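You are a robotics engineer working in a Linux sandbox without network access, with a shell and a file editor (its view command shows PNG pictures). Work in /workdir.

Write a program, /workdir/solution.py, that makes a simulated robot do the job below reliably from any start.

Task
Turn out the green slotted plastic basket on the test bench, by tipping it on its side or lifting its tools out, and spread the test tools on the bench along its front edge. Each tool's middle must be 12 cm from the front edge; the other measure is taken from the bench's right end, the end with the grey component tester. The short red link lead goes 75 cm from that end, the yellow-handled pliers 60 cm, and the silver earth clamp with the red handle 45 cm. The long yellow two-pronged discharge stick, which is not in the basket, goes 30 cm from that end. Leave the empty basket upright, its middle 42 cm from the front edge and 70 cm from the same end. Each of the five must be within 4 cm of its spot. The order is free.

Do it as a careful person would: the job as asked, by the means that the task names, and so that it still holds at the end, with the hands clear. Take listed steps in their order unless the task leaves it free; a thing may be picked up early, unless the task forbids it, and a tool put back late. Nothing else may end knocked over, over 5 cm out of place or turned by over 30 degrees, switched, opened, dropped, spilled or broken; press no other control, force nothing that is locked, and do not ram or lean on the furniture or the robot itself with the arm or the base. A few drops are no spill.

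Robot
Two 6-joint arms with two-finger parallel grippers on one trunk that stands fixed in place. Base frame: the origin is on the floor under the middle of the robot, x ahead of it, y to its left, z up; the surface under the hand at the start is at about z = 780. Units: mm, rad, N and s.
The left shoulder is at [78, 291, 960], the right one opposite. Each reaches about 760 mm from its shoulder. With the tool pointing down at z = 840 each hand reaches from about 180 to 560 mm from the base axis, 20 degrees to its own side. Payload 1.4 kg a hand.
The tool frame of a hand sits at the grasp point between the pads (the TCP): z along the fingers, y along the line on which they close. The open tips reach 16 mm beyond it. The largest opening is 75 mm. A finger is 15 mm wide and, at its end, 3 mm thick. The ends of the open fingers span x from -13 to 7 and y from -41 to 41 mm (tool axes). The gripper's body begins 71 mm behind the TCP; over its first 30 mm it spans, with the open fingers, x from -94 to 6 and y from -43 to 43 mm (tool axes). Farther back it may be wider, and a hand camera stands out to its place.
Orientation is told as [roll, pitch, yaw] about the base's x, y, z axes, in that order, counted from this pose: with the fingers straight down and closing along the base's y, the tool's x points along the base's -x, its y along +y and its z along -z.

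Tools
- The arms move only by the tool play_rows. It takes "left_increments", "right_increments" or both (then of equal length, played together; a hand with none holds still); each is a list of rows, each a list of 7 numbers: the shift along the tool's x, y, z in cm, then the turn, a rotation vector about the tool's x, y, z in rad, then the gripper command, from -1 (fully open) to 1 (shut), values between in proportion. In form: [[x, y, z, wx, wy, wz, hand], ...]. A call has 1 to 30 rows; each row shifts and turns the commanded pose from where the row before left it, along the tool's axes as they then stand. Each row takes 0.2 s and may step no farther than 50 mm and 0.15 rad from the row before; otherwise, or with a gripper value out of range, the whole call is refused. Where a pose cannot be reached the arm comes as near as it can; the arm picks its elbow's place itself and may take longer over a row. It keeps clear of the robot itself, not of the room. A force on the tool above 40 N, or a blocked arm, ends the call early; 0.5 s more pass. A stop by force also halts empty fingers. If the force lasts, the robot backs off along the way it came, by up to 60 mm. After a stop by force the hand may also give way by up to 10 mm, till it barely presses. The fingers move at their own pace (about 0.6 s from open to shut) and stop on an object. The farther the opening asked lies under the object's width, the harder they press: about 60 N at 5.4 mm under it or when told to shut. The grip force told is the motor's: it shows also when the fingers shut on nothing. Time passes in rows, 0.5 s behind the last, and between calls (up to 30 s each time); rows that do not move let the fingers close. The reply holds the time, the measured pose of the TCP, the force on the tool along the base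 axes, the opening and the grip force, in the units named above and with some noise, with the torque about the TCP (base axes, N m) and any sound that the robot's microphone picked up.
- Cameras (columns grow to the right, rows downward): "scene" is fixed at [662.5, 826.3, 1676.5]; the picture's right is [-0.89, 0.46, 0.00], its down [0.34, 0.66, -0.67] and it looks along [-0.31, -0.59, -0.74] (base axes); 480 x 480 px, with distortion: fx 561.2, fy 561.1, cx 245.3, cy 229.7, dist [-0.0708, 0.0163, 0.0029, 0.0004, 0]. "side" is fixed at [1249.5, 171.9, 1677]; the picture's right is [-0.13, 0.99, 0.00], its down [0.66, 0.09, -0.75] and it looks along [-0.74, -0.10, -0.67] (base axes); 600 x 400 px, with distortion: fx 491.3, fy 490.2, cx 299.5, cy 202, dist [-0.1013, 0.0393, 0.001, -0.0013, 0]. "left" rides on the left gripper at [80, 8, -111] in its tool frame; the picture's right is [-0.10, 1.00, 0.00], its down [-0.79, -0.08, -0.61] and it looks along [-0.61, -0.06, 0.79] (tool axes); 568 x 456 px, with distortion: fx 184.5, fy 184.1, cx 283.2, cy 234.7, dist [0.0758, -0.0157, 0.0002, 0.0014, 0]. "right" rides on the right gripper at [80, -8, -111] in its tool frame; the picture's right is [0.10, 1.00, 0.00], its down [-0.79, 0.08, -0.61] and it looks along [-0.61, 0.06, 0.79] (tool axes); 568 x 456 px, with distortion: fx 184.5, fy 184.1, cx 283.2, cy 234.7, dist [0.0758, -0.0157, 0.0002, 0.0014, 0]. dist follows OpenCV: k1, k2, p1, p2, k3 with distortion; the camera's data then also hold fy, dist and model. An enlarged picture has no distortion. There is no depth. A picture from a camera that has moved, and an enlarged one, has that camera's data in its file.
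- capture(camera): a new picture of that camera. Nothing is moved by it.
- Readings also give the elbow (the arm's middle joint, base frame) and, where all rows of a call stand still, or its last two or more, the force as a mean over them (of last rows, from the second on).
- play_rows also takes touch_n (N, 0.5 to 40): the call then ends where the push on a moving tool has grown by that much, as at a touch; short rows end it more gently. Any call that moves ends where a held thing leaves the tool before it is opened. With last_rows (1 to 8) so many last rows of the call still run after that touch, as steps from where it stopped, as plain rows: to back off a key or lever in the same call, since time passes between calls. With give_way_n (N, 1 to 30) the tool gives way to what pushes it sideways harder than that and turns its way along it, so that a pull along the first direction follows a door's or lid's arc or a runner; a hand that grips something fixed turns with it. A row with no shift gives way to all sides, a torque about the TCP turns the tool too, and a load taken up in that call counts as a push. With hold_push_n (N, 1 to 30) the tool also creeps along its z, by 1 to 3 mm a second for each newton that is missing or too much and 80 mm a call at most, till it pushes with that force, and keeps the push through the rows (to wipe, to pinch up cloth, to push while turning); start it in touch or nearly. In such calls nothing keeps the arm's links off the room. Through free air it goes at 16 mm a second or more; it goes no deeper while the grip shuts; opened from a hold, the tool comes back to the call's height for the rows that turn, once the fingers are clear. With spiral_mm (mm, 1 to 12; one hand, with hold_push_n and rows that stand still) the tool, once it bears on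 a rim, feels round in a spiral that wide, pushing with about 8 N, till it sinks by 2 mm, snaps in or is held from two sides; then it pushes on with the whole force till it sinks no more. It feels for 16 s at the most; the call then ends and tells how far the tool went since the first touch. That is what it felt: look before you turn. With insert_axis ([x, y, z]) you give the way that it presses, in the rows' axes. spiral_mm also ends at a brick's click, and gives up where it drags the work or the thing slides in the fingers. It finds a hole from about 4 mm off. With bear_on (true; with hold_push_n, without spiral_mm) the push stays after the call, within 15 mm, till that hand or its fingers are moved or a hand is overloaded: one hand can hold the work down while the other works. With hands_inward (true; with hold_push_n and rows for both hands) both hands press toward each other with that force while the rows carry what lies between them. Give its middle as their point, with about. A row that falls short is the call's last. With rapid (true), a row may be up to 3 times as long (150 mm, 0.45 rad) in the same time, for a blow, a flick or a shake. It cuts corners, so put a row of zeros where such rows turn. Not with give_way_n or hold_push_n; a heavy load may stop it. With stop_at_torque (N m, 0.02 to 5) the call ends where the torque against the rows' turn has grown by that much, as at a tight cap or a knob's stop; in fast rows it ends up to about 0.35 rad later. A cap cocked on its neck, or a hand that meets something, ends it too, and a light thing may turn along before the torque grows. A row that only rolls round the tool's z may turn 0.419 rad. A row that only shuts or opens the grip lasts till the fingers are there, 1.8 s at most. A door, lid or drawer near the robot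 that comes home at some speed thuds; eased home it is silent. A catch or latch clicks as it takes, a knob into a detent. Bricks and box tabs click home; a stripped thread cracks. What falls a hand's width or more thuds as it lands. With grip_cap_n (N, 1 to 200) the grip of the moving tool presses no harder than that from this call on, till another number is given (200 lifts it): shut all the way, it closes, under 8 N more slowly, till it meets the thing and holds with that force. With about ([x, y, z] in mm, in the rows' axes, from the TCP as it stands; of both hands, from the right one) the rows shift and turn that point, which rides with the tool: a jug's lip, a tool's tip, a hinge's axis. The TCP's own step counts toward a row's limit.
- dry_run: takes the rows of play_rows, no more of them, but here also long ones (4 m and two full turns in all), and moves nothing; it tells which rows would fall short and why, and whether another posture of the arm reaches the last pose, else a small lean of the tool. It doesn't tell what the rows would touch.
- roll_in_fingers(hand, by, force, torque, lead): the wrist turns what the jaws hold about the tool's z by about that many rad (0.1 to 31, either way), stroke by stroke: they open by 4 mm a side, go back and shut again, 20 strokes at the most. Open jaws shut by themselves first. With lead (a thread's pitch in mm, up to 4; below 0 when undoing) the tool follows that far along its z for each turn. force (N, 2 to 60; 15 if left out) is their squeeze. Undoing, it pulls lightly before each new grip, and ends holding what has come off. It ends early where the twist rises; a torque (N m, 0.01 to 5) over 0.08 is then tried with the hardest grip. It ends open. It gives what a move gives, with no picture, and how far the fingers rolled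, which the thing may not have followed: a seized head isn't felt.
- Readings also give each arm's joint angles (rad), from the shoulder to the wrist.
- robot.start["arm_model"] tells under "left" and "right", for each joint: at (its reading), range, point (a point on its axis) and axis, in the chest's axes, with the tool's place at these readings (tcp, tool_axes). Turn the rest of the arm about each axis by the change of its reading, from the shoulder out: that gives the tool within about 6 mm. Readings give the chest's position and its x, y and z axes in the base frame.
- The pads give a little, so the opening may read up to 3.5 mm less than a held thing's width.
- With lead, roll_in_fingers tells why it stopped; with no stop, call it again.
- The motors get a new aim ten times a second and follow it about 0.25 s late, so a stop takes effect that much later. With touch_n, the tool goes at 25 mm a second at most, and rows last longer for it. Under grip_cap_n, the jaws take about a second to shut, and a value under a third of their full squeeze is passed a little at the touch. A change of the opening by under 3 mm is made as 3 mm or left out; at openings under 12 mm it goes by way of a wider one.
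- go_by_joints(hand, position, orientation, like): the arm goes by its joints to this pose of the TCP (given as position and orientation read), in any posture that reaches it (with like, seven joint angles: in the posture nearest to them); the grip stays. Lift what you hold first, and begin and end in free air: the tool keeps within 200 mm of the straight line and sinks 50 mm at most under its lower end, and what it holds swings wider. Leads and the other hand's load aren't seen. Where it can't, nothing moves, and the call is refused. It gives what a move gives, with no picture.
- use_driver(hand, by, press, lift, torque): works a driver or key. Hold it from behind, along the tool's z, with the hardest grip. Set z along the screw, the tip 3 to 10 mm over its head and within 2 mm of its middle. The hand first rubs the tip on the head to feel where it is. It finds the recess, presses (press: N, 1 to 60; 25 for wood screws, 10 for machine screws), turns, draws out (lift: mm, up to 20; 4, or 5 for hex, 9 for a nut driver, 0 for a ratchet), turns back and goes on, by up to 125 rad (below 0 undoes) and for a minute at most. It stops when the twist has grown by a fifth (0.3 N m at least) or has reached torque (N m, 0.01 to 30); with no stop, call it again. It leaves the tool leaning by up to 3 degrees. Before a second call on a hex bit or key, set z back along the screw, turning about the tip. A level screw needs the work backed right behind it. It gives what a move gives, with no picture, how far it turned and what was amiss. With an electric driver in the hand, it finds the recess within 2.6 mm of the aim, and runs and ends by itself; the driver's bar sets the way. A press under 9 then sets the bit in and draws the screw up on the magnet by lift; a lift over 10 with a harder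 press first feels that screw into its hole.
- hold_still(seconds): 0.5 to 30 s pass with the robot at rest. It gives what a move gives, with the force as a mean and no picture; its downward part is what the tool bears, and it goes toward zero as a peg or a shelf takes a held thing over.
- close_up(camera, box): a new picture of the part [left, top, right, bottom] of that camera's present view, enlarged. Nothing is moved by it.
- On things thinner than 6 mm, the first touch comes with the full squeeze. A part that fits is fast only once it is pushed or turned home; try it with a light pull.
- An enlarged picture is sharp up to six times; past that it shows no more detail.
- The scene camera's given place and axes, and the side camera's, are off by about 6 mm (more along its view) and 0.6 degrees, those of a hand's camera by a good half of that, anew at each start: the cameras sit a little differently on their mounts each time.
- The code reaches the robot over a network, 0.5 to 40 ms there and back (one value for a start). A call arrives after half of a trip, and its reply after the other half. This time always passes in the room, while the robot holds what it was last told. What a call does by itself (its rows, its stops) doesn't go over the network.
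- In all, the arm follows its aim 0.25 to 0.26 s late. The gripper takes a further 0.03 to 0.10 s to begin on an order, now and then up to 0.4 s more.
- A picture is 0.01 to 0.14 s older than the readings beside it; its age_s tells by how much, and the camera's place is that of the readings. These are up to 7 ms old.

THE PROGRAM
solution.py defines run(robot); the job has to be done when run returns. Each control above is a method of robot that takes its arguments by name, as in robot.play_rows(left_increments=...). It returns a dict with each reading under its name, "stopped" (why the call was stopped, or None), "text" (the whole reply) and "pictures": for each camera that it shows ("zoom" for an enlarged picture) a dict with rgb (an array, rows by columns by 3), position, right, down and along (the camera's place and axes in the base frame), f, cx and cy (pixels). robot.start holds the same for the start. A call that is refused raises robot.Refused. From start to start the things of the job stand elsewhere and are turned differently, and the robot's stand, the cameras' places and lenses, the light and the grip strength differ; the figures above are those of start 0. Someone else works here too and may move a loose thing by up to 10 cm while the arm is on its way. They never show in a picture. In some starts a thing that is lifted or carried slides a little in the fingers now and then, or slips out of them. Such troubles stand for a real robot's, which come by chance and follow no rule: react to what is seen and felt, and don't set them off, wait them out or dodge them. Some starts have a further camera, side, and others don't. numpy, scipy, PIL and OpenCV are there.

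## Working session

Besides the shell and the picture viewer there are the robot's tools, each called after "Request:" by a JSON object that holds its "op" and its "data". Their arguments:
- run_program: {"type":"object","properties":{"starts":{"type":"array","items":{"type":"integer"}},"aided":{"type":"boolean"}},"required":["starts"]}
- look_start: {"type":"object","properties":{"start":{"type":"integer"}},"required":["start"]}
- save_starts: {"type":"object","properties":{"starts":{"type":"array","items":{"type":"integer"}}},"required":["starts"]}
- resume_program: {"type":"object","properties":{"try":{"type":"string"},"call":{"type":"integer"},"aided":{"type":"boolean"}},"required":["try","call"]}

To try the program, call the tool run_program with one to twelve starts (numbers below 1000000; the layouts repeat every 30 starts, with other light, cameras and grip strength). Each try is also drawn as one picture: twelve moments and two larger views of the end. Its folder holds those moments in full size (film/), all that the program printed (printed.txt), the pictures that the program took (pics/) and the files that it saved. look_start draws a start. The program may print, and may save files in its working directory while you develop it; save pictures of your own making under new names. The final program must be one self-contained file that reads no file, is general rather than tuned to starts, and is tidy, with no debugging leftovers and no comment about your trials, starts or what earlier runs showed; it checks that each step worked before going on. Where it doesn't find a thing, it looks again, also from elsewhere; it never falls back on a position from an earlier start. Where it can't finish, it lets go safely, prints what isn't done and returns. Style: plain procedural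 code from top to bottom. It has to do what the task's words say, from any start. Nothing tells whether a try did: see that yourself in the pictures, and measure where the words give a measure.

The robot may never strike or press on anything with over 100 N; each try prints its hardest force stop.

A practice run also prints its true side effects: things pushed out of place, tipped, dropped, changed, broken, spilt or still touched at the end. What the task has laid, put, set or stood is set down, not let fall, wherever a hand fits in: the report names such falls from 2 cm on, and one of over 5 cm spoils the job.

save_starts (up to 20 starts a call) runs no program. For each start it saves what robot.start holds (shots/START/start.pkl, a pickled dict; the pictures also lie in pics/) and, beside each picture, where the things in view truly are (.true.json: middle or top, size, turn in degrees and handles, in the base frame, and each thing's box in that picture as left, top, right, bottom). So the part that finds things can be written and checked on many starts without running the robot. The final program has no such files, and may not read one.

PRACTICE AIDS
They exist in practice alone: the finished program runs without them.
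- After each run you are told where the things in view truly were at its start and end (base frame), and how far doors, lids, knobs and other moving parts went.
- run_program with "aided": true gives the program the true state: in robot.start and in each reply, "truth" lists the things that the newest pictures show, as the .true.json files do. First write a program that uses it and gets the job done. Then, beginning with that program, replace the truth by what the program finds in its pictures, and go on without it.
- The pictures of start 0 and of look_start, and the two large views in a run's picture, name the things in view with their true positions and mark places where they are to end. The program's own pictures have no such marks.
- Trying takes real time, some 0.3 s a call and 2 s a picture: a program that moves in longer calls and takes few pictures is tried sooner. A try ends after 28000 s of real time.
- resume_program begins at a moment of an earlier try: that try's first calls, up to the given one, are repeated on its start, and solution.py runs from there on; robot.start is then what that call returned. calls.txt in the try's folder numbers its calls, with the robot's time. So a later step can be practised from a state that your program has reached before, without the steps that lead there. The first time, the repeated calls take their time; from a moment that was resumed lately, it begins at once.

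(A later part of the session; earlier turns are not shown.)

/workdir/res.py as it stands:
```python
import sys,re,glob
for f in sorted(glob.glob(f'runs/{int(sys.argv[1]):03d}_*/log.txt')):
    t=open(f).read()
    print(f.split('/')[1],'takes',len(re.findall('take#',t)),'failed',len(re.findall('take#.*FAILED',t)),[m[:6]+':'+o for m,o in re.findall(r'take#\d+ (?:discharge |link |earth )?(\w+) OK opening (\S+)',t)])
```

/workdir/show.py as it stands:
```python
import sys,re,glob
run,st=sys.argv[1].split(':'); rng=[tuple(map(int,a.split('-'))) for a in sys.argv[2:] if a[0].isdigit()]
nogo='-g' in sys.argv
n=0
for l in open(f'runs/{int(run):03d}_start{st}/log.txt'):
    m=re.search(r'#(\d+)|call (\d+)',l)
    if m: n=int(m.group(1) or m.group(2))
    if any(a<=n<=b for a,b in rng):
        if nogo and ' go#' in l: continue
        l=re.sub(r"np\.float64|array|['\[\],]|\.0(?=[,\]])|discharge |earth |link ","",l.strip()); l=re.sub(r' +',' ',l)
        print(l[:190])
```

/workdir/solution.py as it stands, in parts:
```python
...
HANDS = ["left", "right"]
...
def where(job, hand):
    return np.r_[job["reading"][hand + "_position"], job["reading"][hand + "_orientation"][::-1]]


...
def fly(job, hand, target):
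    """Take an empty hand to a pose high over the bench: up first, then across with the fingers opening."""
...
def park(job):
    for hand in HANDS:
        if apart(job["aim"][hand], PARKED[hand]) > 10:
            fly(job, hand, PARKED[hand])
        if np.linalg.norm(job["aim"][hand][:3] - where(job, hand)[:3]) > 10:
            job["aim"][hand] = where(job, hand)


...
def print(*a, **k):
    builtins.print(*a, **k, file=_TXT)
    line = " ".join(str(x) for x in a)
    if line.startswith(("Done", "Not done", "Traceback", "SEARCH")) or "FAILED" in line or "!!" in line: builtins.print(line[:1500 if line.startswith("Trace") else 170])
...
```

```bash
cd /workdir && python3 res.py 10; python3 show.py 10:16 0-45; echo ------; python3 show.py 8:16 0-40 | head -60
```

```text
010_start16 takes 6 failed 2 ['lead:15.3', 'pliers:13.2', 'clamp:23.5', 'basket:2.3']
010_start2 takes 5 failed 0 ['stick:23.5', 'lead:15.3', 'pliers:13.3', 'clamp:23.5', 'basket:2.4']
010_start4 takes 5 failed 0 ['stick:23.2', 'lead:15.4', 'pliers:13.1', 'clamp:23.7', 'basket:2.3']
010_start5 takes 5 failed 0 ['stick:23.3', 'lead:15.5', 'pliers:13.3', 'clamp:23.3', 'basket:2.2']
010_start6 takes 5 failed 0 ['stick:23.3', 'lead:15.4', 'pliers:13.2', 'clamp:23.5', 'basket:2.2']
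010_start8 takes 6 failed 1 ['stick:23.5', 'lead:15.3', 'pliers:13.3', 'clamp:23.8', 'basket:2.4']
mounts {scene: (0. 0. 0.) side: (0. 0. 0.) left: ( 1.1 -1.71 0.97) right: (-1.9 0.6 -1.43)}
go#1 left (133 561 988 | 74 0 0) lag 3.4 1. -1.9 F 3.7 5.9 3.3 open 75.0
go#2 right (130 -562 992 | -75 0 0) lag 0. -2.5 2. F 1.4 -0.8 -0.4 open 75.0
find#3 basket full ((415 89 780 | -89 0 0) (0. 0. 0.)) true (413 100 810 -90 0)
find#4 basket full ((413 104 780 | 90 0 0) (0. 0. 0.)) true (413 100 810 -90 0)
go#5 left (414 87 936 | -30 -0 -0) lag -0.8 -1.9 1.4 F -5.6 3.2 -2 open 75.0
find#6 basket near ((407 96 780 | -88 0 0) ( 0.02 0.03 -0.84)) true (413 100 810 -90 0)
find#6 clamp near ((368 92 794 | 272 0 0) 0.84) true (373 100 794 -90 0)
find#6 pliers near ((420 94 791 | 273 0 0) 0.73) true (425 99 791 -90 1)
find#6 lead near ((410 96 814 | -1 11 0) 0.64) true (416 101 814 -2 15)
find#6 stick near ((597 13 794 | 27 0 0) 0.84) true (607 9 792 24 0)
go#7 left (132 564 992 | 74 0 0) lag 1.9 3.9 1.8 F 1 3.1 0.8 open 75.0
find#8 basket full ((415 89 780 | -89 0 0) (0. 0. 0.)) true (413 100 810 -90 0)
find#9 basket full ((413 104 780 | 90 0 0) (0. 0. 0.)) true (413 100 810 -90 0)
aligned scene side {scene: (-7.34 6.35 0. ) side: (-6.13 -8.5 0. ) left: ( 1.1 -1.71 0.97) right: (-1.9 0.6 -1.43)}
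spots {stick: ( 268.22 -248. ) lead: (264.84 202. ) clamp: (267.09 -98. ) pliers: (265.97 52. ) basket: (565.22 152. )}
find#11 basket full ((407 96 780 | -89 0 0) (0. 0. 0.)) true (413 100 810 -90 0)
find#11 stick full ((596 6 791 | 23 0 0) 0.77) true (607 9 792 24 0)
find#12 stick zoom ((594 3 791 | 24 0 0) 0.9) true (607 9 792 24 0)
survey #12 t=26 basket stick clutter 904 {stick: 412 lead: 9999 clamp: 9999 pliers: 9999 basket: 168}
plan stick (right grasp (559 -12 798 | 24 -26 0) open (61.0) cost 6.0 total 8.8 thing (268 -248 792 | 105 0 0) release (278 -285 799 | 105 -26 0)) 0.5s
go#13 right (593 3 926 | 22 -41 5) lag -1.5 -0.4 6.1 F 1.6 1.1 1.3 open 75.0
find#14 stick near ((625 23 791 | 26 0 0) 0.79) true (607 9 792 24 0)
plan stick (right grasp (590 6 798 | 26 -34 0) open (61.0) cost 7.3 total 10.3 thing (268 -248 792 | 75 0 0) release (258 -286 799 | 75 -34 0)) 0.2s
go#15 right (551 -12 858 | 25 -34 0) lag -1.7 -0.1 0.8 F 4.4 3.3 1.7 open 61.0
go#16 right (560 -8 843 | 26 -34 0) lag -4.8 -1.3 2.5 F -10.1 -6.1 -0.6 open 61.0
find#17 stick near ((685 2 791 | 25 0 0) 0.55) true (677 -8 792 24 0)
take#17 stick FAILED opening 61.0 at (560 -8 843 | 26 -34 0) wanted (590 6 798 | 26 -34 0)
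go#18 right (565 -7 923 | 26 -35 0) lag -0.4 0.4 3. F -13.5 -8.1 -3 open 61.0
go#19 right (130 -562 987 | -75 -0 0) lag -0.5 -1.5 -2.7 F 1.6 -3.5 0.9 open 75.0
find#20 basket full ((407 96 780 | -89 0 0) (0. 0. 0.)) true (413 100 810 -90 0)
find#20 stick full ((667 -11 791 | 24 0 0) 0.75) true (677 -8 792 24 0)
find#21 stick zoom ((668 -11 791 | 24 0 0) 0.76) true (677 -8 792 24 0)
survey #21 t=51 basket stick clutter 896 {stick: 465 lead: 9999 clamp: 9999 pliers: 9999 basket: 168}
plan stick (right grasp (609 -37 801 | 24 -34 -6) open (61.0) cost 12.8 total 15.8 thing (268 -248 792 | 90 0 0) release (268 -313 802 | 90 -34 0)) 0.3s
!! call 22 None right hand out of reach approached as far as the arm can: row 27 (row 27: the arm is stretched; short by 6.0 mm and 0.07 rad)
!! call 23 None right hand out of reach approached as far as the arm can: row 1 (row 1: the arm is stretched; short by 8.0 mm and 0.105 rad)
go#23 right (665 -178 936 | 10 -40 1) lag -3.2 -166.8 15.8 F -11.5 -2.3 -1.7 open 75.0
find#24 stick near ((668 1 791 | 30 0 0) 0.27) true (677 -8 792 24 0)
find#24 stick near ((668 1 791 | 30 0 0) 0.27) true (677 -8 792 24 0)
go#26 right (121 -568 542 | -87 5 38) lag -9.1 -7.8 -448. F 0.6 0.2 2 open 75.0
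find#27 basket full ((407 96 780 | -89 0 0) (0. 0. 0.)) true (413 100 810 -90 0)
find#27 stick full ((666 -11 791 | 24 0 0) 0.75) true (677 -8 792 24 0)
find#28 stick zoom ((664 -13 791 | 24 0 0) 0.75) true (677 -8 792 24 0)
survey #28 t=72 basket stick clutter 900 {stick: 461 lead: 9999 clamp: 9999 pliers: 9999 basket: 168}
go#29 right (103 -566 911 | -86 7 38) lag 4.1 5.3 -9.1 F 0.9 0.2 -2.3 open 75.0
go#30 right (133 -560 981 | -74 1 0) lag 3.2 -0.1 -9.1 F -0.3 0.2 -2.2 open 75.0
plan stick (right grasp (605 -39 798 | 24 -34 0) open (61.0) cost 12.7 total 15.7 thing (268 -248 792 | 90 0 0) release (268 -313 799 | 90 -34 0)) 0.3s
!! call 31 None right hand out of reach approached as far as the arm can: row 27 (row 27: the arm is stretched; short by 5.0 mm and 0.052 rad)
!! call 32 None right hand out of reach approached as far as the arm can: row 1 (row 1: the arm is stretched; short by 8.0 mm and 0.122 rad)
go#32 right (662 -175 935 | 10 -39 2) lag -2. -162.6 15.2 F -7 -1.4 0.2 open 75.0
find#33 stick near ((672 -4 791 | 30 0 0) 0.41) true (677 -8 792 24 0)
plan stick (right grasp (616 -36 798 | 30 -34 0) open (61.0) cost 12.4 total 15.4 thing (268 -248 792 | 90 0 0) release (268 -313 799 | 90 -34 0)) 0.2s
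go#34 right (627 -179 828 | 21 -72 -5) lag 46. -123.3 -29.9 F -3.4 -1.3 3 open 61.0
go#35 right (642 -164 850 | 29 -75 -11) lag 63.5 -125.9 -3.1 F 1.3 0.4 -0.2 open 61.0
find#36 stick near ((574 -83 791 | 245 0 0) 0.32) true (677 -8 792 24 0)
find#36 stick near ((574 -83 791 | 245 0 0) 0.32) true (677 -8 792 24 0)
take#36 stick FAILED opening 61.0 at (642 -164 850 | 29 -75 -11) wanted (616 -36 798 | 30 -34 0)
go#37 right (588 -176 870 | 26 -71 -8) lag 9.2 -137.4 -50.2 F 4.5 1.2 -3.7 open 61.0
!! call 38 stopped in row 20 (right hand): the force on the tool passed its limit at 40 N (the readings are from after the stop); the commanded pose is now the measured one stops so far: 1 t
go#38 right (458 -575 808 | -69 -39 61) lag 0. 0. 0. F 1 -0.5 3.9 open 75.0
find#39 basket full ((407 96 780 | -89 0 0) (0. 0. 0.)) true (413 100 810 -90 0)
find#39 stick full ((668 -11 791 | 24 0 0) 0.75) true (677 -8 792 24 0)
find#40 stick zoom ((668 -11 791 | 25 0 0) 0.76) true (677 -8 792 24 0)
survey #40 t=101 basket stick clutter 906 {stick: 465 lead: 9999 clamp: 9999 pliers: 9999 basket: 168}
go#41 right (433 -568 905 | -65 -41 58) lag 1. 8.2 -14.7 F 1.9 -2.8 -3.1 open 75.0
go#42 right (137 -552 983 | -73 -3 -2) lag 6.7 7.7 -7.1 F 0.6 -0.4 -1.5 open 75.0
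plan lead (left grasp (410 96 820 | -2 0 0) open (54.0) cost 2.5 total 4.0 thing (265 202 788 | 225 0 0) release (266 203 794 | 225 -11 0)) 0.8s
go#43 left (407 97 924 | -2 -0 -0) lag -0.7 1. 3.8 F -9.4 5.1 -3.2 open 75.0
find#44 basket near ((411 96 780 | -88 0 0) ( 0.01 0.02 -0.52)) true (413 100 810 -90 0)
find#44 clamp near ((372 94 794 | 271 0 0) 0.73) true (373 100 794 -90 0)
find#44 pliers near ((424 95 791 | 273 0 0) 0.75) true (425 99 791 -90 1)
find#44 lead near ((414 96 814 | -1 11 0) 0.67) true (416 101 814 -2 15)
plan lead (left grasp (414 96 820 | -1 0 0) open (54.0) cost 2.1 total 3.6 thing (265 202 788 | 225 0 0) release (266 203 794 | 225 -11 0)) 0.4s
go#45 left (410 97 898 | -2 -1 -1) lag -2.3 -0.1 5.1 F -3.1 0.3 0.7 open 54.0
------
mounts {scene: (0. 0. 0.) side: (0. 0. 0.) left: ( 1.1 -1.71 0.97) right: (-1.9 0.6 -1.43)}
go#1 left (134 562 989 | 75 0 0) lag 3.8 1.9 -1. F 2.3 3.7 2.2 open 75.0
go#2 right (130 -563 992 | -75 0 0) lag 0. -3.1 2.3 F 1.5 -3.4 0.9 open 75.0
find#3 basket full ((415 89 780 | -89 0 0) (0. 0. 0.)) true (413 100 810 -90 0)
find#4 basket full ((413 104 780 | 90 0 0) (0. 0. 0.)) true (413 100 810 -90 0)
go#5 left (414 87 936 | -31 -1 -0) lag -1.1 -2.1 1.2 F -6 3.5 -1.9 open 75.0
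find#6 basket near None true (413 100 810 -90 0)
find#6 clamp near ((372 90 794 | 272 0 0) 0.84) true (373 100 794 -90 0)
find#6 pliers near ((433 92 791 | 273 0 0) 0.73) true (425 99 791 -90 1)
find#6 lead near ((413 94 814 | -1 11 0) 0.66) true (416 101 814 -2 15)
find#6 stick near ((610 7 794 | 26 0 0) 0.86) true (607 9 792 24 0)
go#7 left (414 87 936 | -31 -1 -0) lag -0.9 -2.2 1.2 F -5.2 2.6 -1.8 open 75.0
find#8 basket near None true (413 100 810 -90 0)
go#9 left (498 152 936 | -19 -9 0) lag -2.4 1.6 0.9 F -5.2 0.9 -1.1 open 75.0
find#10 basket near ((415 94 780 | -88 0 0) ( 0.01 0.03 -2.07)) true (413 100 810 -90 0)
SEARCH basket True
go#11 left (129 561 986 | 74 -0 0) lag -1.4 0.8 -4. F 1.2 3.5 1.1 open 75.0
find#12 basket full ((415 89 780 | -89 0 0) (0. 0. 0.)) true (413 100 810 -90 0)
find#13 basket full ((413 104 780 | 90 0 0) (0. 0. 0.)) true (413 100 810 -90 0)
aligned scene side {scene: (0.42 4.68 0. ) side: ( 1.68 -9.62 0. ) left: ( 1.1 -1.71 0.97) right: (-1.9 0.6 -1.43)}
spots {stick: ( 276.23 -250. ) lead: (272.86 200. ) clamp: ( 275.11 -100. ) pliers: (273.98 50. ) basket: (573.23 150. )}
find#15 basket full ((415 94 780 | -89 0 0) (0. 0. 0.)) true (413 100 810 -90 0)
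find#15 stick full ((604 4 791 | 24 0 0) 0.77) true (607 9 792 24 0)
find#16 stick zoom ((606 4 791 | 24 0 0) 0.89) true (607 9 792 24 0)
survey #16 t=27 basket stick clutter 921 {stick: 416 lead: 9999 clamp: 9999 pliers: 9999 basket: 168}
plan stick (right grasp (593 -2 794 | 24 -34 0) open (61.0) cost 5.1 total 7.9 thing (276 -250 792 | 75 0 0) release (272 -264 795 | 75 -34 0)) 0.4s
go#18 right (606 3 929 | 22 -44 5) lag 0.5 -1. 8.7 F 1.4 0 1.5 open 75.0
find#19 stick near ((626 22 791 | 26 0 0) 0.77) true (607 9 792 24 0)
plan stick (right grasp (591 5 794 | 26 -34 0) open (61.0) cost 6.2 total 9.0 thing (276 -250 792 | 75 0 0) release (266 -288 795 | 75 -34 0)) 0.2s
go#20 right (554 -14 857 | 25 -35 1) lag 0.5 -1.5 4.4 F 8.2 5 1.7 open 61.0
go#21 right (564 -9 835 | 26 -34 -0) lag 0.7 -2.6 3.1 F -0.8 -0.9 0.7 open 61.0
find#22 stick near ((614 19 791 | 26 0 0) 0.73) true (607 9 792 24 0)
go#23 right (556 -9 816 | 26 -33 -0) lag -1.2 -3.7 -7.4 F 9.2 4.9 -0.9 open 61.0
go#24 right (564 -5 825 | 26 -35 0) lag -1. -2.9 -0.2 F -3.3 -2.4 0.4 open 61.0
go#25 right (566 -3 821 | 26 -35 0) lag 0.1 -1.1 4.8 F -11.5 -7.6 -0.2 open 61.0
go#26 right (569 -2 806 | 26 -34 -0) lag -1.8 -1.4 5.5 F -12.3 -7.2 0.7 open 61.0
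go#27 right (577 2 804 | 26 -35 0) lag -0.7 0.2 12.1 F -8.4 -5.7 2.3 open 61.0
go#28 right (578 2 804 | 26 -35 0) lag -0.3 0.5 17.1 F 1.3 1.1 3.6 open 61.0
go#29 right (577 0 805 | 26 -34 -0) lag -1.2 -1.7 2.7 F -5.9 -3.4 -0.9 open 61.0
lower#29 to 780 touched True (577 0 805 | 26 -34 -0)
go#30 right (577 0 805 | 26 -34 -0) lag -1. -1.7 2.6 F -4.1 -2.2 0.5 open 23.3
take#30 stick OK opening 23.3 at (577 0 805 | 26 -34 -0) wanted (578 2 794 | 26 -34 0)
way z 843 843 843 843 843 843 843 843 843 843 844 844 844 844 834 834 834 824 824 824 824 824 824 824 824 0.5s
go#31 right (575 -1 832 | 26 -33 -0) lag -3.1 -2.2 -11.1 F -7.9 -4.7 -2.7 open 23.3
go#32 right (267 -288 821 | 75 -34 0) lag 0.7 0.5 -3.5 F 3 0.2 -1.7 open 23.0
go#33 right (266 -289 816 | 75 -34 -0) lag 0.7 -0.8 -0.1 F -0.3 0.8 1.6 open 23.0
go#34 right (265 -290 810 | 75 -34 0) lag -0.4 -1.4 -0.8 F 0.1 0.8 1.6 open 23.0
go#35 right (265 -290 806 | 75 -34 -0) lag 0.1 -1.6 -0.1 F -0.3 0.9 0.9 open 23.0
go#36 right (268 -289 805 | 75 -35 -1) lag 2.3 0. 3.6 F -1.2 0.9 6.9 open 23.0
go#37 right (268 -289 804 | 75 -35 -1) lag 2.5 0. 8.1 F -3.8 0.5 14.5 open 23.0
go#38 right (269 -288 804 | 75 -36 -1) lag 3.9 1. 12.5 F -4.2 -0.5 20.6 open 23.0
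go#39 right (269 -287 805 | 75 -36 -1) lag 3.6 1.7 2.2 F 1.3 0 1.2 open 23.0
lower#39 to 770 touched True (269 -287 805 | 75 -36 -1)
go#40 right (269 -288 804 | 75 -35 -1) lag 3.4 0.4 1.8 F 2 -0.5 1.8 open 45.0
deliver#40 stick OK
```

View /workdir/runs/010_start16/film.png

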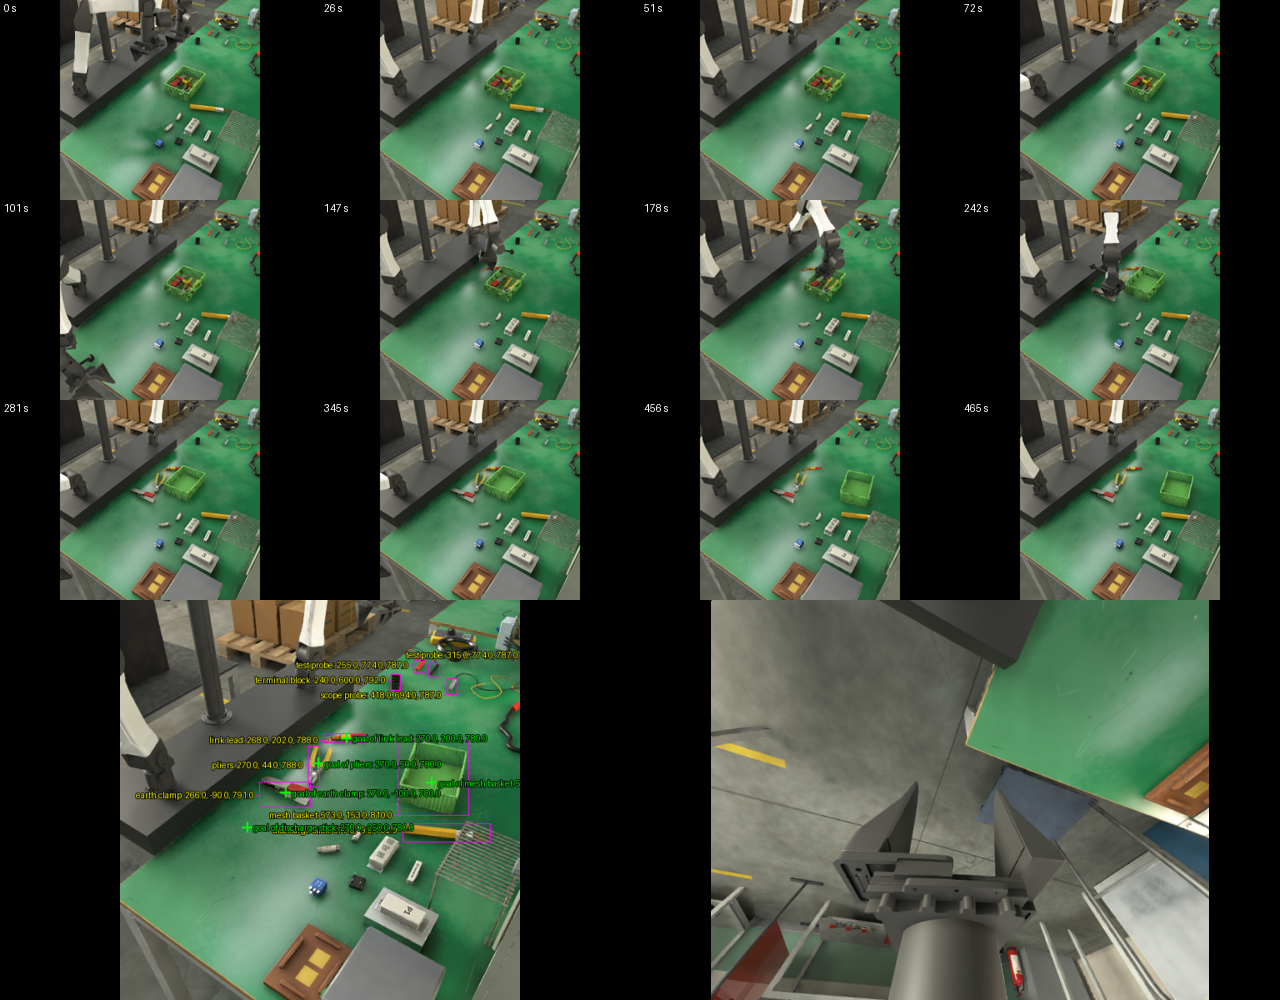

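```bash
cd /workdir && ls runs/010_start16 | head -20; sed -n 20,27p runs/010_start16/calls.txt | cut -c1-400; grep -n "!! call 2[23] " runs/010_start16/log.txt | cut -c1-900; grep -h "!! call" runs/00[68]*/log.txt | cut -c1-300 | head -20
```

```text
calls.txt
film
film.png
log.pkl
log.txt
pics
printed.txt
solution.py
20 51.2 s capture
21 53.0 s close_up
22 60.5 s play_rows
23 61.3 s play_rows
24 61.3 s capture
25 70.2 s play_rows
26 72.1 s play_rows
27 72.1 s capture
36:   !! call 22 None ['right hand out of reach, approached as far as the arm can: row 27 (row 27: the arm is stretched; short by 6.0 mm and 0.07 rad)']
37:   !! call 23 None ['right hand out of reach, approached as far as the arm can: row 1 (row 1: the arm is stretched; short by 8.0 mm and 0.105 rad)']
   !! call 166 stopped in row 4 (left hand): the held thing left the tool; the commanded pose is now the measured one ['stopped in row 4 (left hand): the held thing left the tool; the commanded pose is now the measured one']
   !! call 176 None ['left hand out of reach, approached as far as the arm can: row 2 (row 2: joint 6 at its end (1 is at the shoulder); short by 4.0 mm and 0.0 rad)']
   !! call 321 None ['left hand out of reach, approached as far as the arm can: row 7 (row 7: joint 4 at its end (1 is at the shoulder); short by 14.0 mm and 0.0 rad)']
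   !! call 118 stopped in row 4 (left hand): the held thing left the tool; the commanded pose is now the measured one ['stopped in row 4 (left hand): the held thing left the tool; the commanded pose is now the measured one']
   !! call 80 stopped in row 7 (left hand): the held thing left the tool; the commanded pose is now the measured one ['stopped in row 7 (left hand): the held thing left the tool; the commanded pose is now the measured one']
   !! call 155 stopped in row 8 (left hand): the held thing left the tool; the commanded pose is now the measured one ['stopped in row 8 (left hand): the held thing left the tool; the commanded pose is now the measured one']
```

```bash
cd /workdir && python3 show.py 10:4 0-13; python3 show.py 10:4 60-400 -g | grep -v "^way\|^lower" | grep -i "pliers\|survey" | cut -c1-170
```

```text
mounts {scene: (0. 0. 0.) side: (0. 0. 0.) left: (-0.94 3.27 -0.97) right: (-1.7 -1.75 -1.45)}
go#1 left (129 559 989 | 75 -0 0) lag -1.1 -1.3 -1. F -0.4 -1.9 -1.4 open 75.0
go#2 right (130 -564 987 | -75 0 -0) lag 0. -4. -2.6 F 0.5 -2.2 0.3 open 75.0
find#3 basket full ((473 192 780 | -87 0 0) (0. 0. 0.)) true (500 224 810 -90 0)
find#4 basket full ((498 221 780 | 89 0 0) (0. 0. 0.)) true (500 224 810 -90 0)
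go#5 left (472 192 940 | -14 -3 -0) lag -1. 0.3 5.1 F -5.2 1.7 -1.9 open 75.0
find#6 basket near ((497 223 780 | -89 0 0) (-0.02 0.03 -3.96)) true (500 224 810 -90 0)
find#6 clamp near ((457 222 794 | 270 0 0) 0.66) true (460 224 794 -90 0)
find#6 pliers near ((511 221 791 | 272 0 0) 0.75) true (512 223 791 -90 1)
find#6 lead near ((500 223 814 | -2 11 0) 0.67) true (503 225 814 -2 15)
find#6 stick near ((568 228 815 | 5 17 0) 0.13) true (496 -85 792 -73 0)
find#6 stick near ((549 231 850 | 9 -4 0) -0.02) true (496 -85 792 -73 0)
go#7 left (130 561 987 | 74 0 0) lag -0.4 0.8 -2.9 F 1.9 3.4 0.4 open 75.0
find#8 basket full ((473 192 780 | -87 0 0) (0. 0. 0.)) true (500 224 810 -90 0)
find#9 basket full ((498 221 780 | 89 0 0) (0. 0. 0.)) true (500 224 810 -90 0)
aligned scene side {scene: (24.21 30.66 0. ) side: (-0.92 1.78 0. ) left: (-0.94 3.27 -0.97) right: (-1.7 -1.75 -1.45)}
spots {stick: ( 332.21 -233.11) lead: (325.46 216.79) clamp: (329.96 -83.14) pliers: (327.71 66.82) basket: (626.14 171.3 )}
find#11 basket full ((498 222 780 | -87 0 0) (0. 0. 0.)) true (500 224 810 -90 0)
find#11 stick full ((495 -69 791 | 289 0 0) 0.73) true (496 -85 792 -73 0)
find#12 stick zoom ((497 -72 791 | 289 0 0) 0.85) true (496 -85 792 -73 0)
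survey #12 t=25 basket stick clutter 656 {stick: 230 lead: 9999 clamp: 9999 pliers: 9999 basket: 138}
plan stick (right grasp (493 -63 796 | 289 0 0) open (61.0) cost 1.7 total 1.7 thing (332 -233 792 | 0 0 0) release (322 -233 797 | 0 0 0)) 0.9s
go#13 right (497 -73 924 | -71 0 3) lag 0.2 -0.7 4.2 F -5.3 -2.4 -2.2 open 75.0
survey #69 t=111 basket stick lead clutter 638 {stick: 10 lead: 10 clamp: 9999 pliers: 9999 basket: 139}
plan pliers (left grasp (496 247 800 | 454 -9 0) open (30.0) cost 4.9 total 5.0 thing (328 67 788 | 180 0 0) release (355 79 797 | 360 -9 0)) 0.8s
find#71 pliers near ((515 219 791 | 271 0 0) 0.88) true (512 222 791 -90 1)
plan pliers (left grasp (502 246 800 | 451 -9 0) open (30.0) cost 4.4 total 4.4 thing (328 67 788 | 180 0 0) release (355 79 797 | 360 -9 0)) 0.7s
find#74 pliers near ((514 217 791 | 271 0 0) 0.86) true (512 222 791 -90 1)
take#85 pliers OK opening 13.1 at (504 243 800 | 91 -9 -2) wanted (502 244 804 | 451 -9 -2)
deliver#97 pliers OK
find#102 pliers full ((335 69 788 | 168 0 0) 0.58) true (333 74 788 173 1)
find#103 pliers zoom ((337 66 788 | 166 0 0) 0.5) true (333 74 788 173 1)
find#103 pliers full ((335 69 788 | 169 0 0) 0.58) true (333 74 788 173 1)
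find#104 pliers zoom ((336 66 788 | 166 0 0) 0.5) true (333 74 788 173 1)
find#105 pliers full ((327 70 788 | 171 0 0) 0.53) true (333 74 788 173 1)
find#106 pliers zoom ((324 73 788 | 175 0 0) 0.34) true (333 74 788 173 1)
find#106 pliers full ((327 70 788 | 171 0 0) 0.53) true (333 74 788 173 1)
find#107 pliers zoom ((324 73 788 | 175 0 0) 0.34) true (333 74 788 173 1)
survey #107 t=162 basket stick lead clutter 637 {stick: 10 lead: 11 clamp: 9999 pliers: 2 basket: 139}
find#109 pliers near ((331 71 788 | 173 0 0) 0.26) true (333 74 788 173 1)
find#109 pliers near ((331 71 788 | 173 0 0) 0.26) true (333 74 788 173 1)
find#111 pliers near ((264 74 788 | 207 0 0) 0.15) true (333 74 788 173 1)
find#111 pliers near ((264 74 788 | 207 0 0) 0.15) true (333 74 788 173 1)
find#113 pliers near ((324 68 788 | 178 0 0) 0.26) true (333 74 788 173 1)
find#113 pliers near ((324 68 788 | 178 0 0) 0.26) true (333 74 788 173 1)
find#115 pliers near ((309 210 805 | 242 0 0) 0.0) true (333 74 788 173 1)
find#115 pliers near ((309 210 805 | 242 0 0) 0.0) true (333 74 788 173 1)
find#118 pliers near ((321 89 788 | 175 0 0) 0.35) true (333 74 788 173 1)
find#118 pliers near ((321 89 788 | 175 0 0) 0.35) true (333 74 788 173 1)
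find#120 pliers near ((337 -297 800 | 268 10 0) -0.04) true (333 74 788 173 1)
find#120 pliers near ((337 -297 800 | 268 10 0) -0.04) true (333 74 788 173 1)
find#122 pliers near ((496 -247 795 | 16 7 0) 0.05) true (333 74 788 173 1)
find#122 pliers near ((496 -247 795 | 16 7 0) 0.05) true (333 74 788 173 1)
find#124 pliers near ((199 -284 801 | 254 10 0) -0.35) true (333 74 788 173 1)
find#124 pliers near ((199 -284 801 | 254 10 0) -0.35) true (333 74 788 173 1)
find#127 pliers near ((335 71 788 | 174 0 0) 0.34) true (333 74 788 173 1)
find#127 pliers near ((335 71 788 | 174 0 0) 0.34) true (333 74 788 173 1)
find#129 pliers near ((399 42 788 | 341 0 0) 0.55) true (333 74 788 173 1)
SEARCH pliers True
plan pliers (left grasp (382 77 796 | 341 0 0) open (38.0) cost 3.2 total 7.2 thing (336 59 788 | 225 0 0) release (375 59 796 | 225 0 0)) 3.8s
find#132 pliers near ((327 70 788 | 175 0 0) 0.26) true (333 74 788 173 1)
find#132 pliers near ((327 70 788 | 175 0 0) 0.26) true (333 74 788 173 1)
find#136 pliers full ((335 69 788 | 168 0 0) 0.57) true (333 74 788 173 1)
find#137 pliers zoom ((336 66 788 | 166 0 0) 0.49) true (333 74 788 173 1)
find#138 pliers full ((325 70 788 | 171 0 0) 0.5) true (333 74 788 173 1)
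find#139 pliers zoom ((324 73 788 | 175 0 0) 0.34) true (333 74 788 173 1)
survey #139 t=264 basket stick lead clutter 917 {stick: 11 lead: 11 clamp: 9999 pliers: 9999 basket: 139}
find#141 pliers near ((269 80 791 | 204 0 0) 0.14) true (333 74 788 173 1)
find#141 pliers near ((269 80 791 | 204 0 0) 0.14) true (333 74 788 173 1)
find#143 pliers near ((331 72 791 | 175 0 0) 0.34) true (333 74 788 173 1)
find#143 pliers near ((331 72 791 | 175 0 0) 0.34) true (333 74 788 173 1)
find#145 pliers near ((320 202 805 | 253 0 0) 0.0) true (333 74 788 173 1)
find#145 pliers near ((320 202 805 | 253 0 0) 0.0) true (333 74 788 173 1)
find#148 pliers near ((317 89 788 | 175 0 0) 0.35) true (333 74 788 173 1)
find#148 pliers near ((317 89 788 | 175 0 0) 0.35) true (333 74 788 173 1)
find#150 pliers near ((728 -386 788 | 66 0 0) -0.12) true (333 74 788 173 1)
find#150 pliers near ((728 -386 788 | 66 0 0) -0.12) true (333 74 788 173 1)
find#152 pliers near ((495 -246 795 | 17 7 0) 0.05) true (333 74 788 173 1)
find#152 pliers near ((495 -246 795 | 17 7 0) 0.05) true (333 74 788 173 1)
find#154 pliers near ((199 -285 799 | 254 10 0) -0.36) true (333 74 788 173 1)
find#154 pliers near ((199 -285 799 | 254 10 0) -0.36) true (333 74 788 173 1)
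find#157 pliers near ((335 71 788 | 174 0 0) 0.31) true (333 74 788 173 1)
find#157 pliers near ((335 71 788 | 174 0 0) 0.31) true (333 74 788 173 1)
find#159 pliers near ((398 42 788 | 341 0 0) 0.55) true (333 74 788 173 1)
SEARCH pliers True
plan pliers (left grasp (377 80 801 | 341 -34 -6) open (50.0) cost 23.9 total 44.2 thing (320 75 788 | 315 0 0) release (317 118 801 | 315 -34 0)) 5.8s
find#162 pliers near ((328 70 788 | 174 0 0) 0.26) true (333 74 788 173 1)
find#162 pliers near ((328 70 788 | 174 0 0) 0.26) true (333 74 788 173 1)
find#166 pliers full ((336 69 788 | 168 0 0) 0.58) true (333 74 788 173 1)
find#167 pliers zoom ((337 66 788 | 166 0 0) 0.5) true (333 74 788 173 1)
find#168 pliers full ((325 70 788 | 171 0 0) 0.51) true (333 74 788 173 1)
find#169 pliers zoom ((324 73 788 | 175 0 0) 0.34) true (333 74 788 173 1)
survey #169 t=359 basket stick lead clutter 906 {stick: 10 lead: 11 clamp: 9999 pliers: 9999 basket: 139}
find#171 pliers near ((269 82 791 | 203 0 0) 0.14) true (333 74 788 173 1)
find#171 pliers near ((269 82 791 | 203 0 0) 0.14) true (333 74 788 173 1)
find#173 pliers near ((320 70 791 | 177 0 0) 0.33) true (333 74 788 173 1)
find#173 pliers near ((320 70 791 | 177 0 0) 0.33) true (333 74 788 173 1)
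find#175 pliers near ((303 202 804 | 239 4 0) 0.0) true (333 74 788 173 1)
find#175 pliers near ((303 202 804 | 239 4 0) 0.0) true (333 74 788 173 1)
find#178 pliers near ((312 89 788 | 175 0 0) 0.39) true (333 74 788 173 1)
SEARCH pliers True
find#210 pliers full ((335 69 788 | 168 0 0) 0.58) true (333 74 788 173 1)
find#211 pliers zoom ((336 67 788 | 166 0 0) 0.5) true (333 74 788 173 1)
survey #212 t=449 basket stick lead pliers clamp clutter 628 {stick: 10 lead: 11 clamp: 6 pliers: 8 basket: 140}
find#237 pliers full ((335 69 788 | 169 0 0) 0.58) true (333 74 788 173 1)
find#238 pliers zoom ((336 67 788 | 166 0 0) 0.5) true (333 74 788 173 1)
find#238 pliers full ((335 69 788 | 168 0 0) 0.58) true (333 74 788 173 1)
find#239 pliers zoom ((336 67 788 | 166 0 0) 0.51) true (333 74 788 173 1)
survey #240 t=491 basket stick lead pliers clamp clutter 641 {stick: 10 lead: 10 clamp: 6 pliers: 9 basket: 11}
Done: the pliers lies 9 mm from its spot.
```

```bash
cd /workdir && cat t16.py; python3 t16.py 10:4:103 10:4:109 10:4:129 10:4:106 10:4:74 10:2:103; python3 show.py 10:8 60-400 -g | grep -v "^way\|^lower" | grep -i "pliers\|survey" | cut -c1-170 | head -40
```

```text
from logview import *
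ims=[]
for a in sys.argv[1:]:
    run,st,n=a.split(':')
    L=pickle.load(open(f'runs/{int(run):03d}_start{st}/log.pkl','rb'))
    es=[e for e in L if e[0] in('tool','basket') and e[1]==int(n)]
    v=getview(es[-1][8] if es[-1][0]=='tool' else es[-1][5])
    im=(np.clip(v['image'],0,1)**0.8*255*(0.6+0.4*v['seen'][...,None])).astype(np.uint8)
    for e in es:
        if e[0]=='tool' and e[6] and e[6][1]>0.38:
            for _,a_,b_,w,h in BARS[e[2]]:
                p=project(v,to_base(e[6][0],[np.add(q,(0,w*np.cos(t),h*np.sin(t))) for q in (a_,b_) for t in np.arange(12)*np.pi/6]))
                cv2.polylines(im,[cv2.convexHull(np.rint(p*8).astype(np.int32))],True,(0,200,255),1,cv2.LINE_AA,3)
        if e[0]=='basket':
            for p in basket_outline(getview(e[5])).astype(int): im[p[1],p[0]]=(255,0,255)
    ims.append(cv2.resize(im,(568,456)))
sheet(ims,3)
survey #79 t=128 basket stick lead clutter 368 {stick: 4 lead: 6 clamp: 9999 pliers: 9999 basket: 161}
plan pliers (left grasp (462 229 800 | 451 -9 0) open (30.0) cost 4.8 total 6.4 thing (314 153 788 | 45 0 0) release (304 125 797 | 225 -9 0)) 1.2s
find#81 pliers near ((473 193 791 | 269 0 0) 0.89) true (474 199 791 -90 1)
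plan pliers (left grasp (462 220 800 | 449 -9 0) open (30.0) cost 4.5 total 6.2 thing (314 153 788 | 45 0 0) release (304 125 797 | 225 -9 0)) 1.1s
find#84 pliers near ((471 195 791 | 269 0 0) 0.85) true (474 199 791 -90 1)
take#95 pliers OK opening 13.3 at (462 222 799 | 89 -9 1) wanted (460 222 803 | 449 -9 2)
deliver#110 pliers OK
find#115 pliers full ((314 155 788 | 32 0 0) 0.2) true (314 149 788 40 1)
find#115 pliers full ((314 155 788 | 32 0 0) 0.2) true (314 149 788 40 1)
find#116 pliers full ((315 156 788 | 38 0 0) 0.42) true (314 149 788 40 1)
find#117 pliers zoom ((318 153 788 | 43 0 0) 0.28) true (314 149 788 40 1)
find#117 pliers full ((315 157 788 | 38 0 0) 0.42) true (314 149 788 40 1)
find#118 pliers zoom ((318 153 788 | 43 0 0) 0.28) true (314 149 788 40 1)
survey #118 t=191 basket stick lead clutter 396 {stick: 4 lead: 6 clamp: 9999 pliers: 5 basket: 161}
find#120 pliers near ((308 158 788 | 29 0 0) 0.11) true (314 149 788 40 1)
find#120 pliers near ((308 158 788 | 29 0 0) 0.11) true (314 149 788 40 1)
find#122 pliers near ((251 116 788 | 228 0 0) 0.34) true (314 149 788 40 1)
find#122 pliers near ((251 116 788 | 228 0 0) 0.34) true (314 149 788 40 1)
find#124 pliers near None true (314 149 788 40 1)
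find#124 pliers near None true (314 149 788 40 1)
find#126 pliers near None true (314 149 788 40 1)
find#126 pliers near None true (314 149 788 40 1)
find#129 pliers near None true (314 149 788 40 1)
find#129 pliers near None true (314 149 788 40 1)
find#131 pliers near ((726 -316 788 | 66 0 0) 0.07) true (314 149 788 40 1)
find#131 pliers near ((726 -316 788 | 66 0 0) 0.07) true (314 149 788 40 1)
find#133 pliers near ((139 -276 788 | 290 0 0) 0.07) true (314 149 788 40 1)
find#133 pliers near ((139 -276 788 | 290 0 0) 0.07) true (314 149 788 40 1)
find#135 pliers near ((147 -297 788 | 276 0 0) 0.0) true (314 149 788 40 1)
find#135 pliers near ((147 -297 788 | 276 0 0) 0.0) true (314 149 788 40 1)
find#138 pliers near ((226 173 788 | 210 0 0) 0.42) true (314 149 788 40 1)
SEARCH pliers True
plan pliers (left grasp (245 198 797 | 390 9 0) open (38.0) cost 3.5 total 27.7 thing (314 137 788 | 105 0 0) release (334 112 797 | 285 9 0)) 5.0s
find#141 pliers near ((304 152 788 | 29 0 0) 0.15) true (314 149 788 40 1)
find#141 pliers near ((304 152 788 | 29 0 0) 0.15) true (314 149 788 40 1)
find#145 pliers full ((315 157 788 | 33 0 0) 0.19) true (314 149 788 40 1)
find#146 pliers full ((316 157 788 | 39 0 0) 0.41) true (314 149 788 40 1)
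find#147 pliers zoom ((318 154 788 | 43 0 0) 0.28) true (314 149 788 40 1)
survey #147 t=272 basket stick lead clutter 604 {stick: 4 lead: 5 clamp: 9999 pliers: 9999 basket: 161}
find#149 pliers near ((249 117 791 | 228 0 0) 0.37) true (314 149 788 40 1)
```

View /workdir/v/a.png

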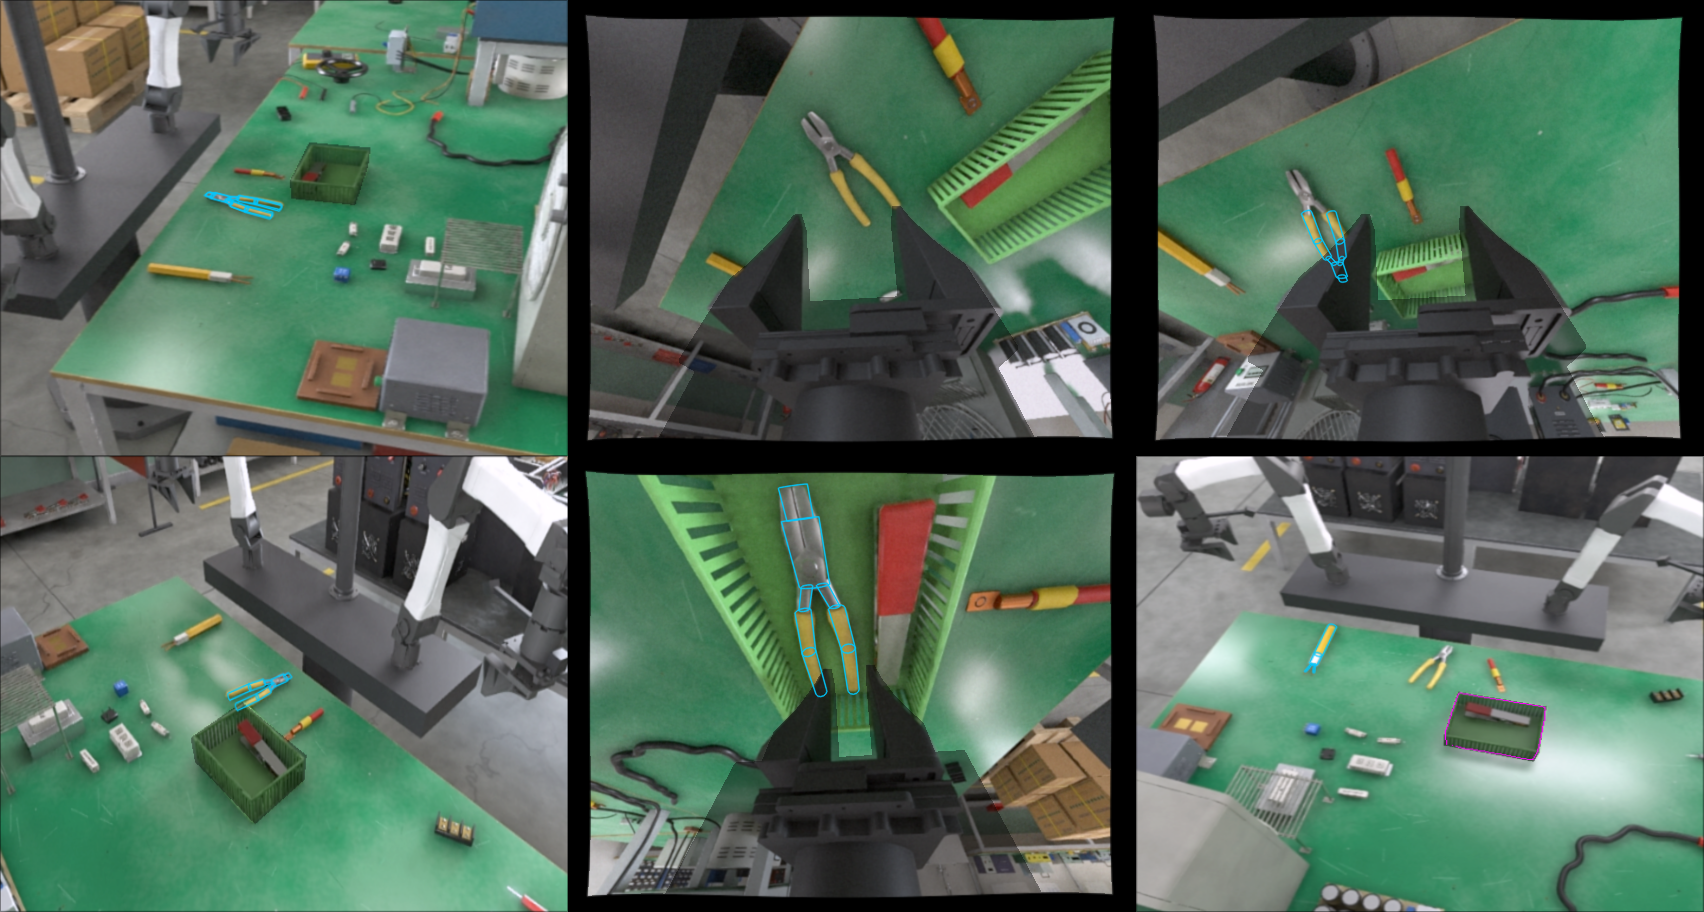

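```bash
cd /workdir && cat exp_tail.py build.py logview.py ed.py; cat > exp2.py <<'EOF'

def run(robot):
    np.set_printoptions(precision=3, suppress=True, linewidth=200)
    job = {"robot": robot, "reading": robot.start, "grip": dict.fromkeys(HANDS, -1.0)}
    job["aim"] = {hand: where(job, hand) for hand in HANDS}
    park(job)
    def show(tag): print(tag, "aim", job["aim"]["right"], "at", where(job, "right"), job["reading"]["clock"], [l for l in job["reading"]["text"].split("\n") if "reach" in l], job["reading"]["stopped"])
    def raw(rows):
        job["reading"] = robot.play_rows(right_increments=rows)
    print(robot.start.keys())
    fly(job, "right", np.array([400., -300, 950, 0, 0, 0])); show("flown")
    raw([[-4.0, 0, 0, 0, 0, 0, -1]] * 8); show("8x40 out")
    print(job["reading"].keys())
    raw([[0, 0, 0, 0, 0, 0, -1]] * 2); show("still")
    raw([[4.0, 0, 0, 0, 0, 0, -1]] * 2); show("80 back")
    raw([[4.0, 0, 0, 0, 0, 0, -1]] * 2); show("80 back")
    raw([[0, 0, 0, 0, 0, 0.14, -1]] * 20); show("twist 2.8")
    raw([[0, 0, 0, 0, 0, 0, -1]] * 2); show("still")
    raw([[0, 0, 0, 0, 0, -0.14, -1]] * 2); show("twist back .28")
    raw([[0, 0, 0, 0, 0, -0.14, -1]] * 2); show("twist back .28")
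EOF
python3 build.py && cat exp2.py >> solution.py
```

```text
def _run(robot):
    pics = {c: robot.capture(camera=c)["pictures"][c] for c in ("scene", "left", "right")}
    robot.start = dict(robot.start, pictures=pics)
    job = new_job(robot)
    find_spots(job); survey(job)
    for grip in [((54, 0, 0), 0, 24, 0), ((6, 0, 0), 0, 47, 0), ((-30, 0, 0), 0, 55, 0), ((-25, 20, 0), 0, 14, 0), ((-8, 18, 0), 0, 14, 0)]:
        GRIPS[PLIERS] = [grip]
        plan = line_up(job, PLIERS, job["spots"][PLIERS], False)
        if grip[2] == 14: plan["opening"] = 30
        if not (plan and take(job, PLIERS, plan)):
            builtins.print(grip, "no"); continue
        hand = plan["hand"]; z = where(job, hand)[2]; out = [grip[0], "rel yaw %.0f" % np.degrees(plan["hold"][3]), opening_of(job, hand), job["reading"][hand + "_grasp_force"], "\n   "]
        base = job["aim"][hand].copy()
        go(job, hand, [base + (0, 0, 45, 0, 0, 0)], pace=15)
        for cap in (200, 30, 18, 10, 6, 3):
            job["reading"] = robot.play_rows(**{hand + "_increments": [[0, 0, 0, 0, 0, 0, 1]] * 6 + [[0, 0, -1.5, 0, 0, 0, 1], [0, 0, 1.5, 0, 0, 0, 1]] * 2 + [[0, 0, 0, 0, 0, 0, 1]] * 2}, grip_cap_n=cap)
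            robot.capture(camera=hand); t = _truth(PLIERS); out.append("%s N: z %d tilt %d;" % (job["reading"][hand + "_grasp_force"], t[0][2], t[2]))
            if t[2] > 9 or job["reading"]["stopped"]: break
        if job["reading"]["stopped"]: job["aim"][hand] = where(job, hand)
        steer(job, hand, base + (0, 0, 20, 0, 0, 0)); lower(job, hand, 770)
        set_opening(job, hand, plan["width"] + 20)
        robot.play_rows(**{hand + "_increments": [[0, 0, 0, 0, 0, 0, job["grip"][hand]]]}, grip_cap_n=200)
        builtins.print(*out)
    park(job)
import sys,glob
s=''.join(open(f).read() for f in sorted(glob.glob('src/*.py')))
open('prog.py','w').write(s)
if len(sys.argv)>1: s+='\nVERBOSE=%s\n'%(sys.argv[1]=='v')+open('dev_tail.py').read()
open('solution.py','w').write(s)
import pickle,sys
from prog import *
def getview(s):
    im=cv2.imdecode(s['png'],1).astype(np.float32)/200
    pic=dict(rgb=im*255,f=s['lens'][0,0],fy=s['lens'][1,1],cx=s['lens'][0,2],cy=s['lens'][1,2],position=s['position'],right=s['axes'][0],down=s['axes'][1],along=s['axes'][2])
    blur=cv2.GaussianBlur; cv2.GaussianBlur=lambda a,*k:a
    v=make_view(pic,np.ones(3,np.float32)); cv2.GaussianBlur=blur
    v['seen']=np.unpackbits(s['seen'])[:im.shape[0]*im.shape[1]].reshape(im.shape[:2]).astype(bool)
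    return v
def draw(v,name,pose,size=380,half=None):
    pts=project(v,to_base(pose,body_points(name))); c=(pts.min(0)+pts.max(0))/2; half=half or (pts.max(0)-pts.min(0)).max()/2+12
    k=size/2/half; M=np.array([[k,0,size/2-k*c[0]],[0,k,size/2-k*c[1]]])
    im=cv2.warpAffine((np.clip(v['image'],0,1)**0.8*255*(0.6+0.4*v['seen'][...,None])).astype(np.uint8),M,(size,size),flags=cv2.INTER_CUBIC)
    if name==BASKET: bars=[project(v,to_base(pose,BASKET_CORNERS))]
    else: bars=[project(v,to_base(pose,[np.add(e,(0,w*np.cos(t),h*np.sin(t))) for e in (a,b) for t in np.arange(12)*np.pi/6])) for _,a,b,w,h in BARS[name]]
    for p in bars: cv2.polylines(im,[cv2.convexHull(np.rint((p@M[:,:2].T+M[:,2])*8).astype(np.int32))],True,(0,200,255),1,cv2.LINE_AA,3)
    return im
def sheet(ims,cols=4,path='v/a.png'):
    while len(ims)%cols: ims.append(np.zeros_like(ims[0]))
    cv2.imwrite(path,np.vstack([np.hstack(ims[i:i+cols]) for i in range(0,len(ims),cols)])[...,::-1])
def log(run): 
    import glob; return pickle.load(open(glob.glob(f'runs/{int(run):03d}_*/log.pkl')[0],'rb'))
def sub(path,old,new):
    s=open(path).read(); assert s.count(old)==1,(path,old,s.count(old)); open(path,'w').write(s.replace(old,new))
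def between(path,a,b,new):
    s=open(path).read(); i=s.index(a); j=s.index(b,i) if b else len(s); open(path,'w').write(s[:i]+new+s[j:])
A,B,C,D,P,F=['src/%s.py'%n for n in ('a_head','b_vision','c_motion','d_look','e_plan','f_steps')]
T='dev_tail.py'
```

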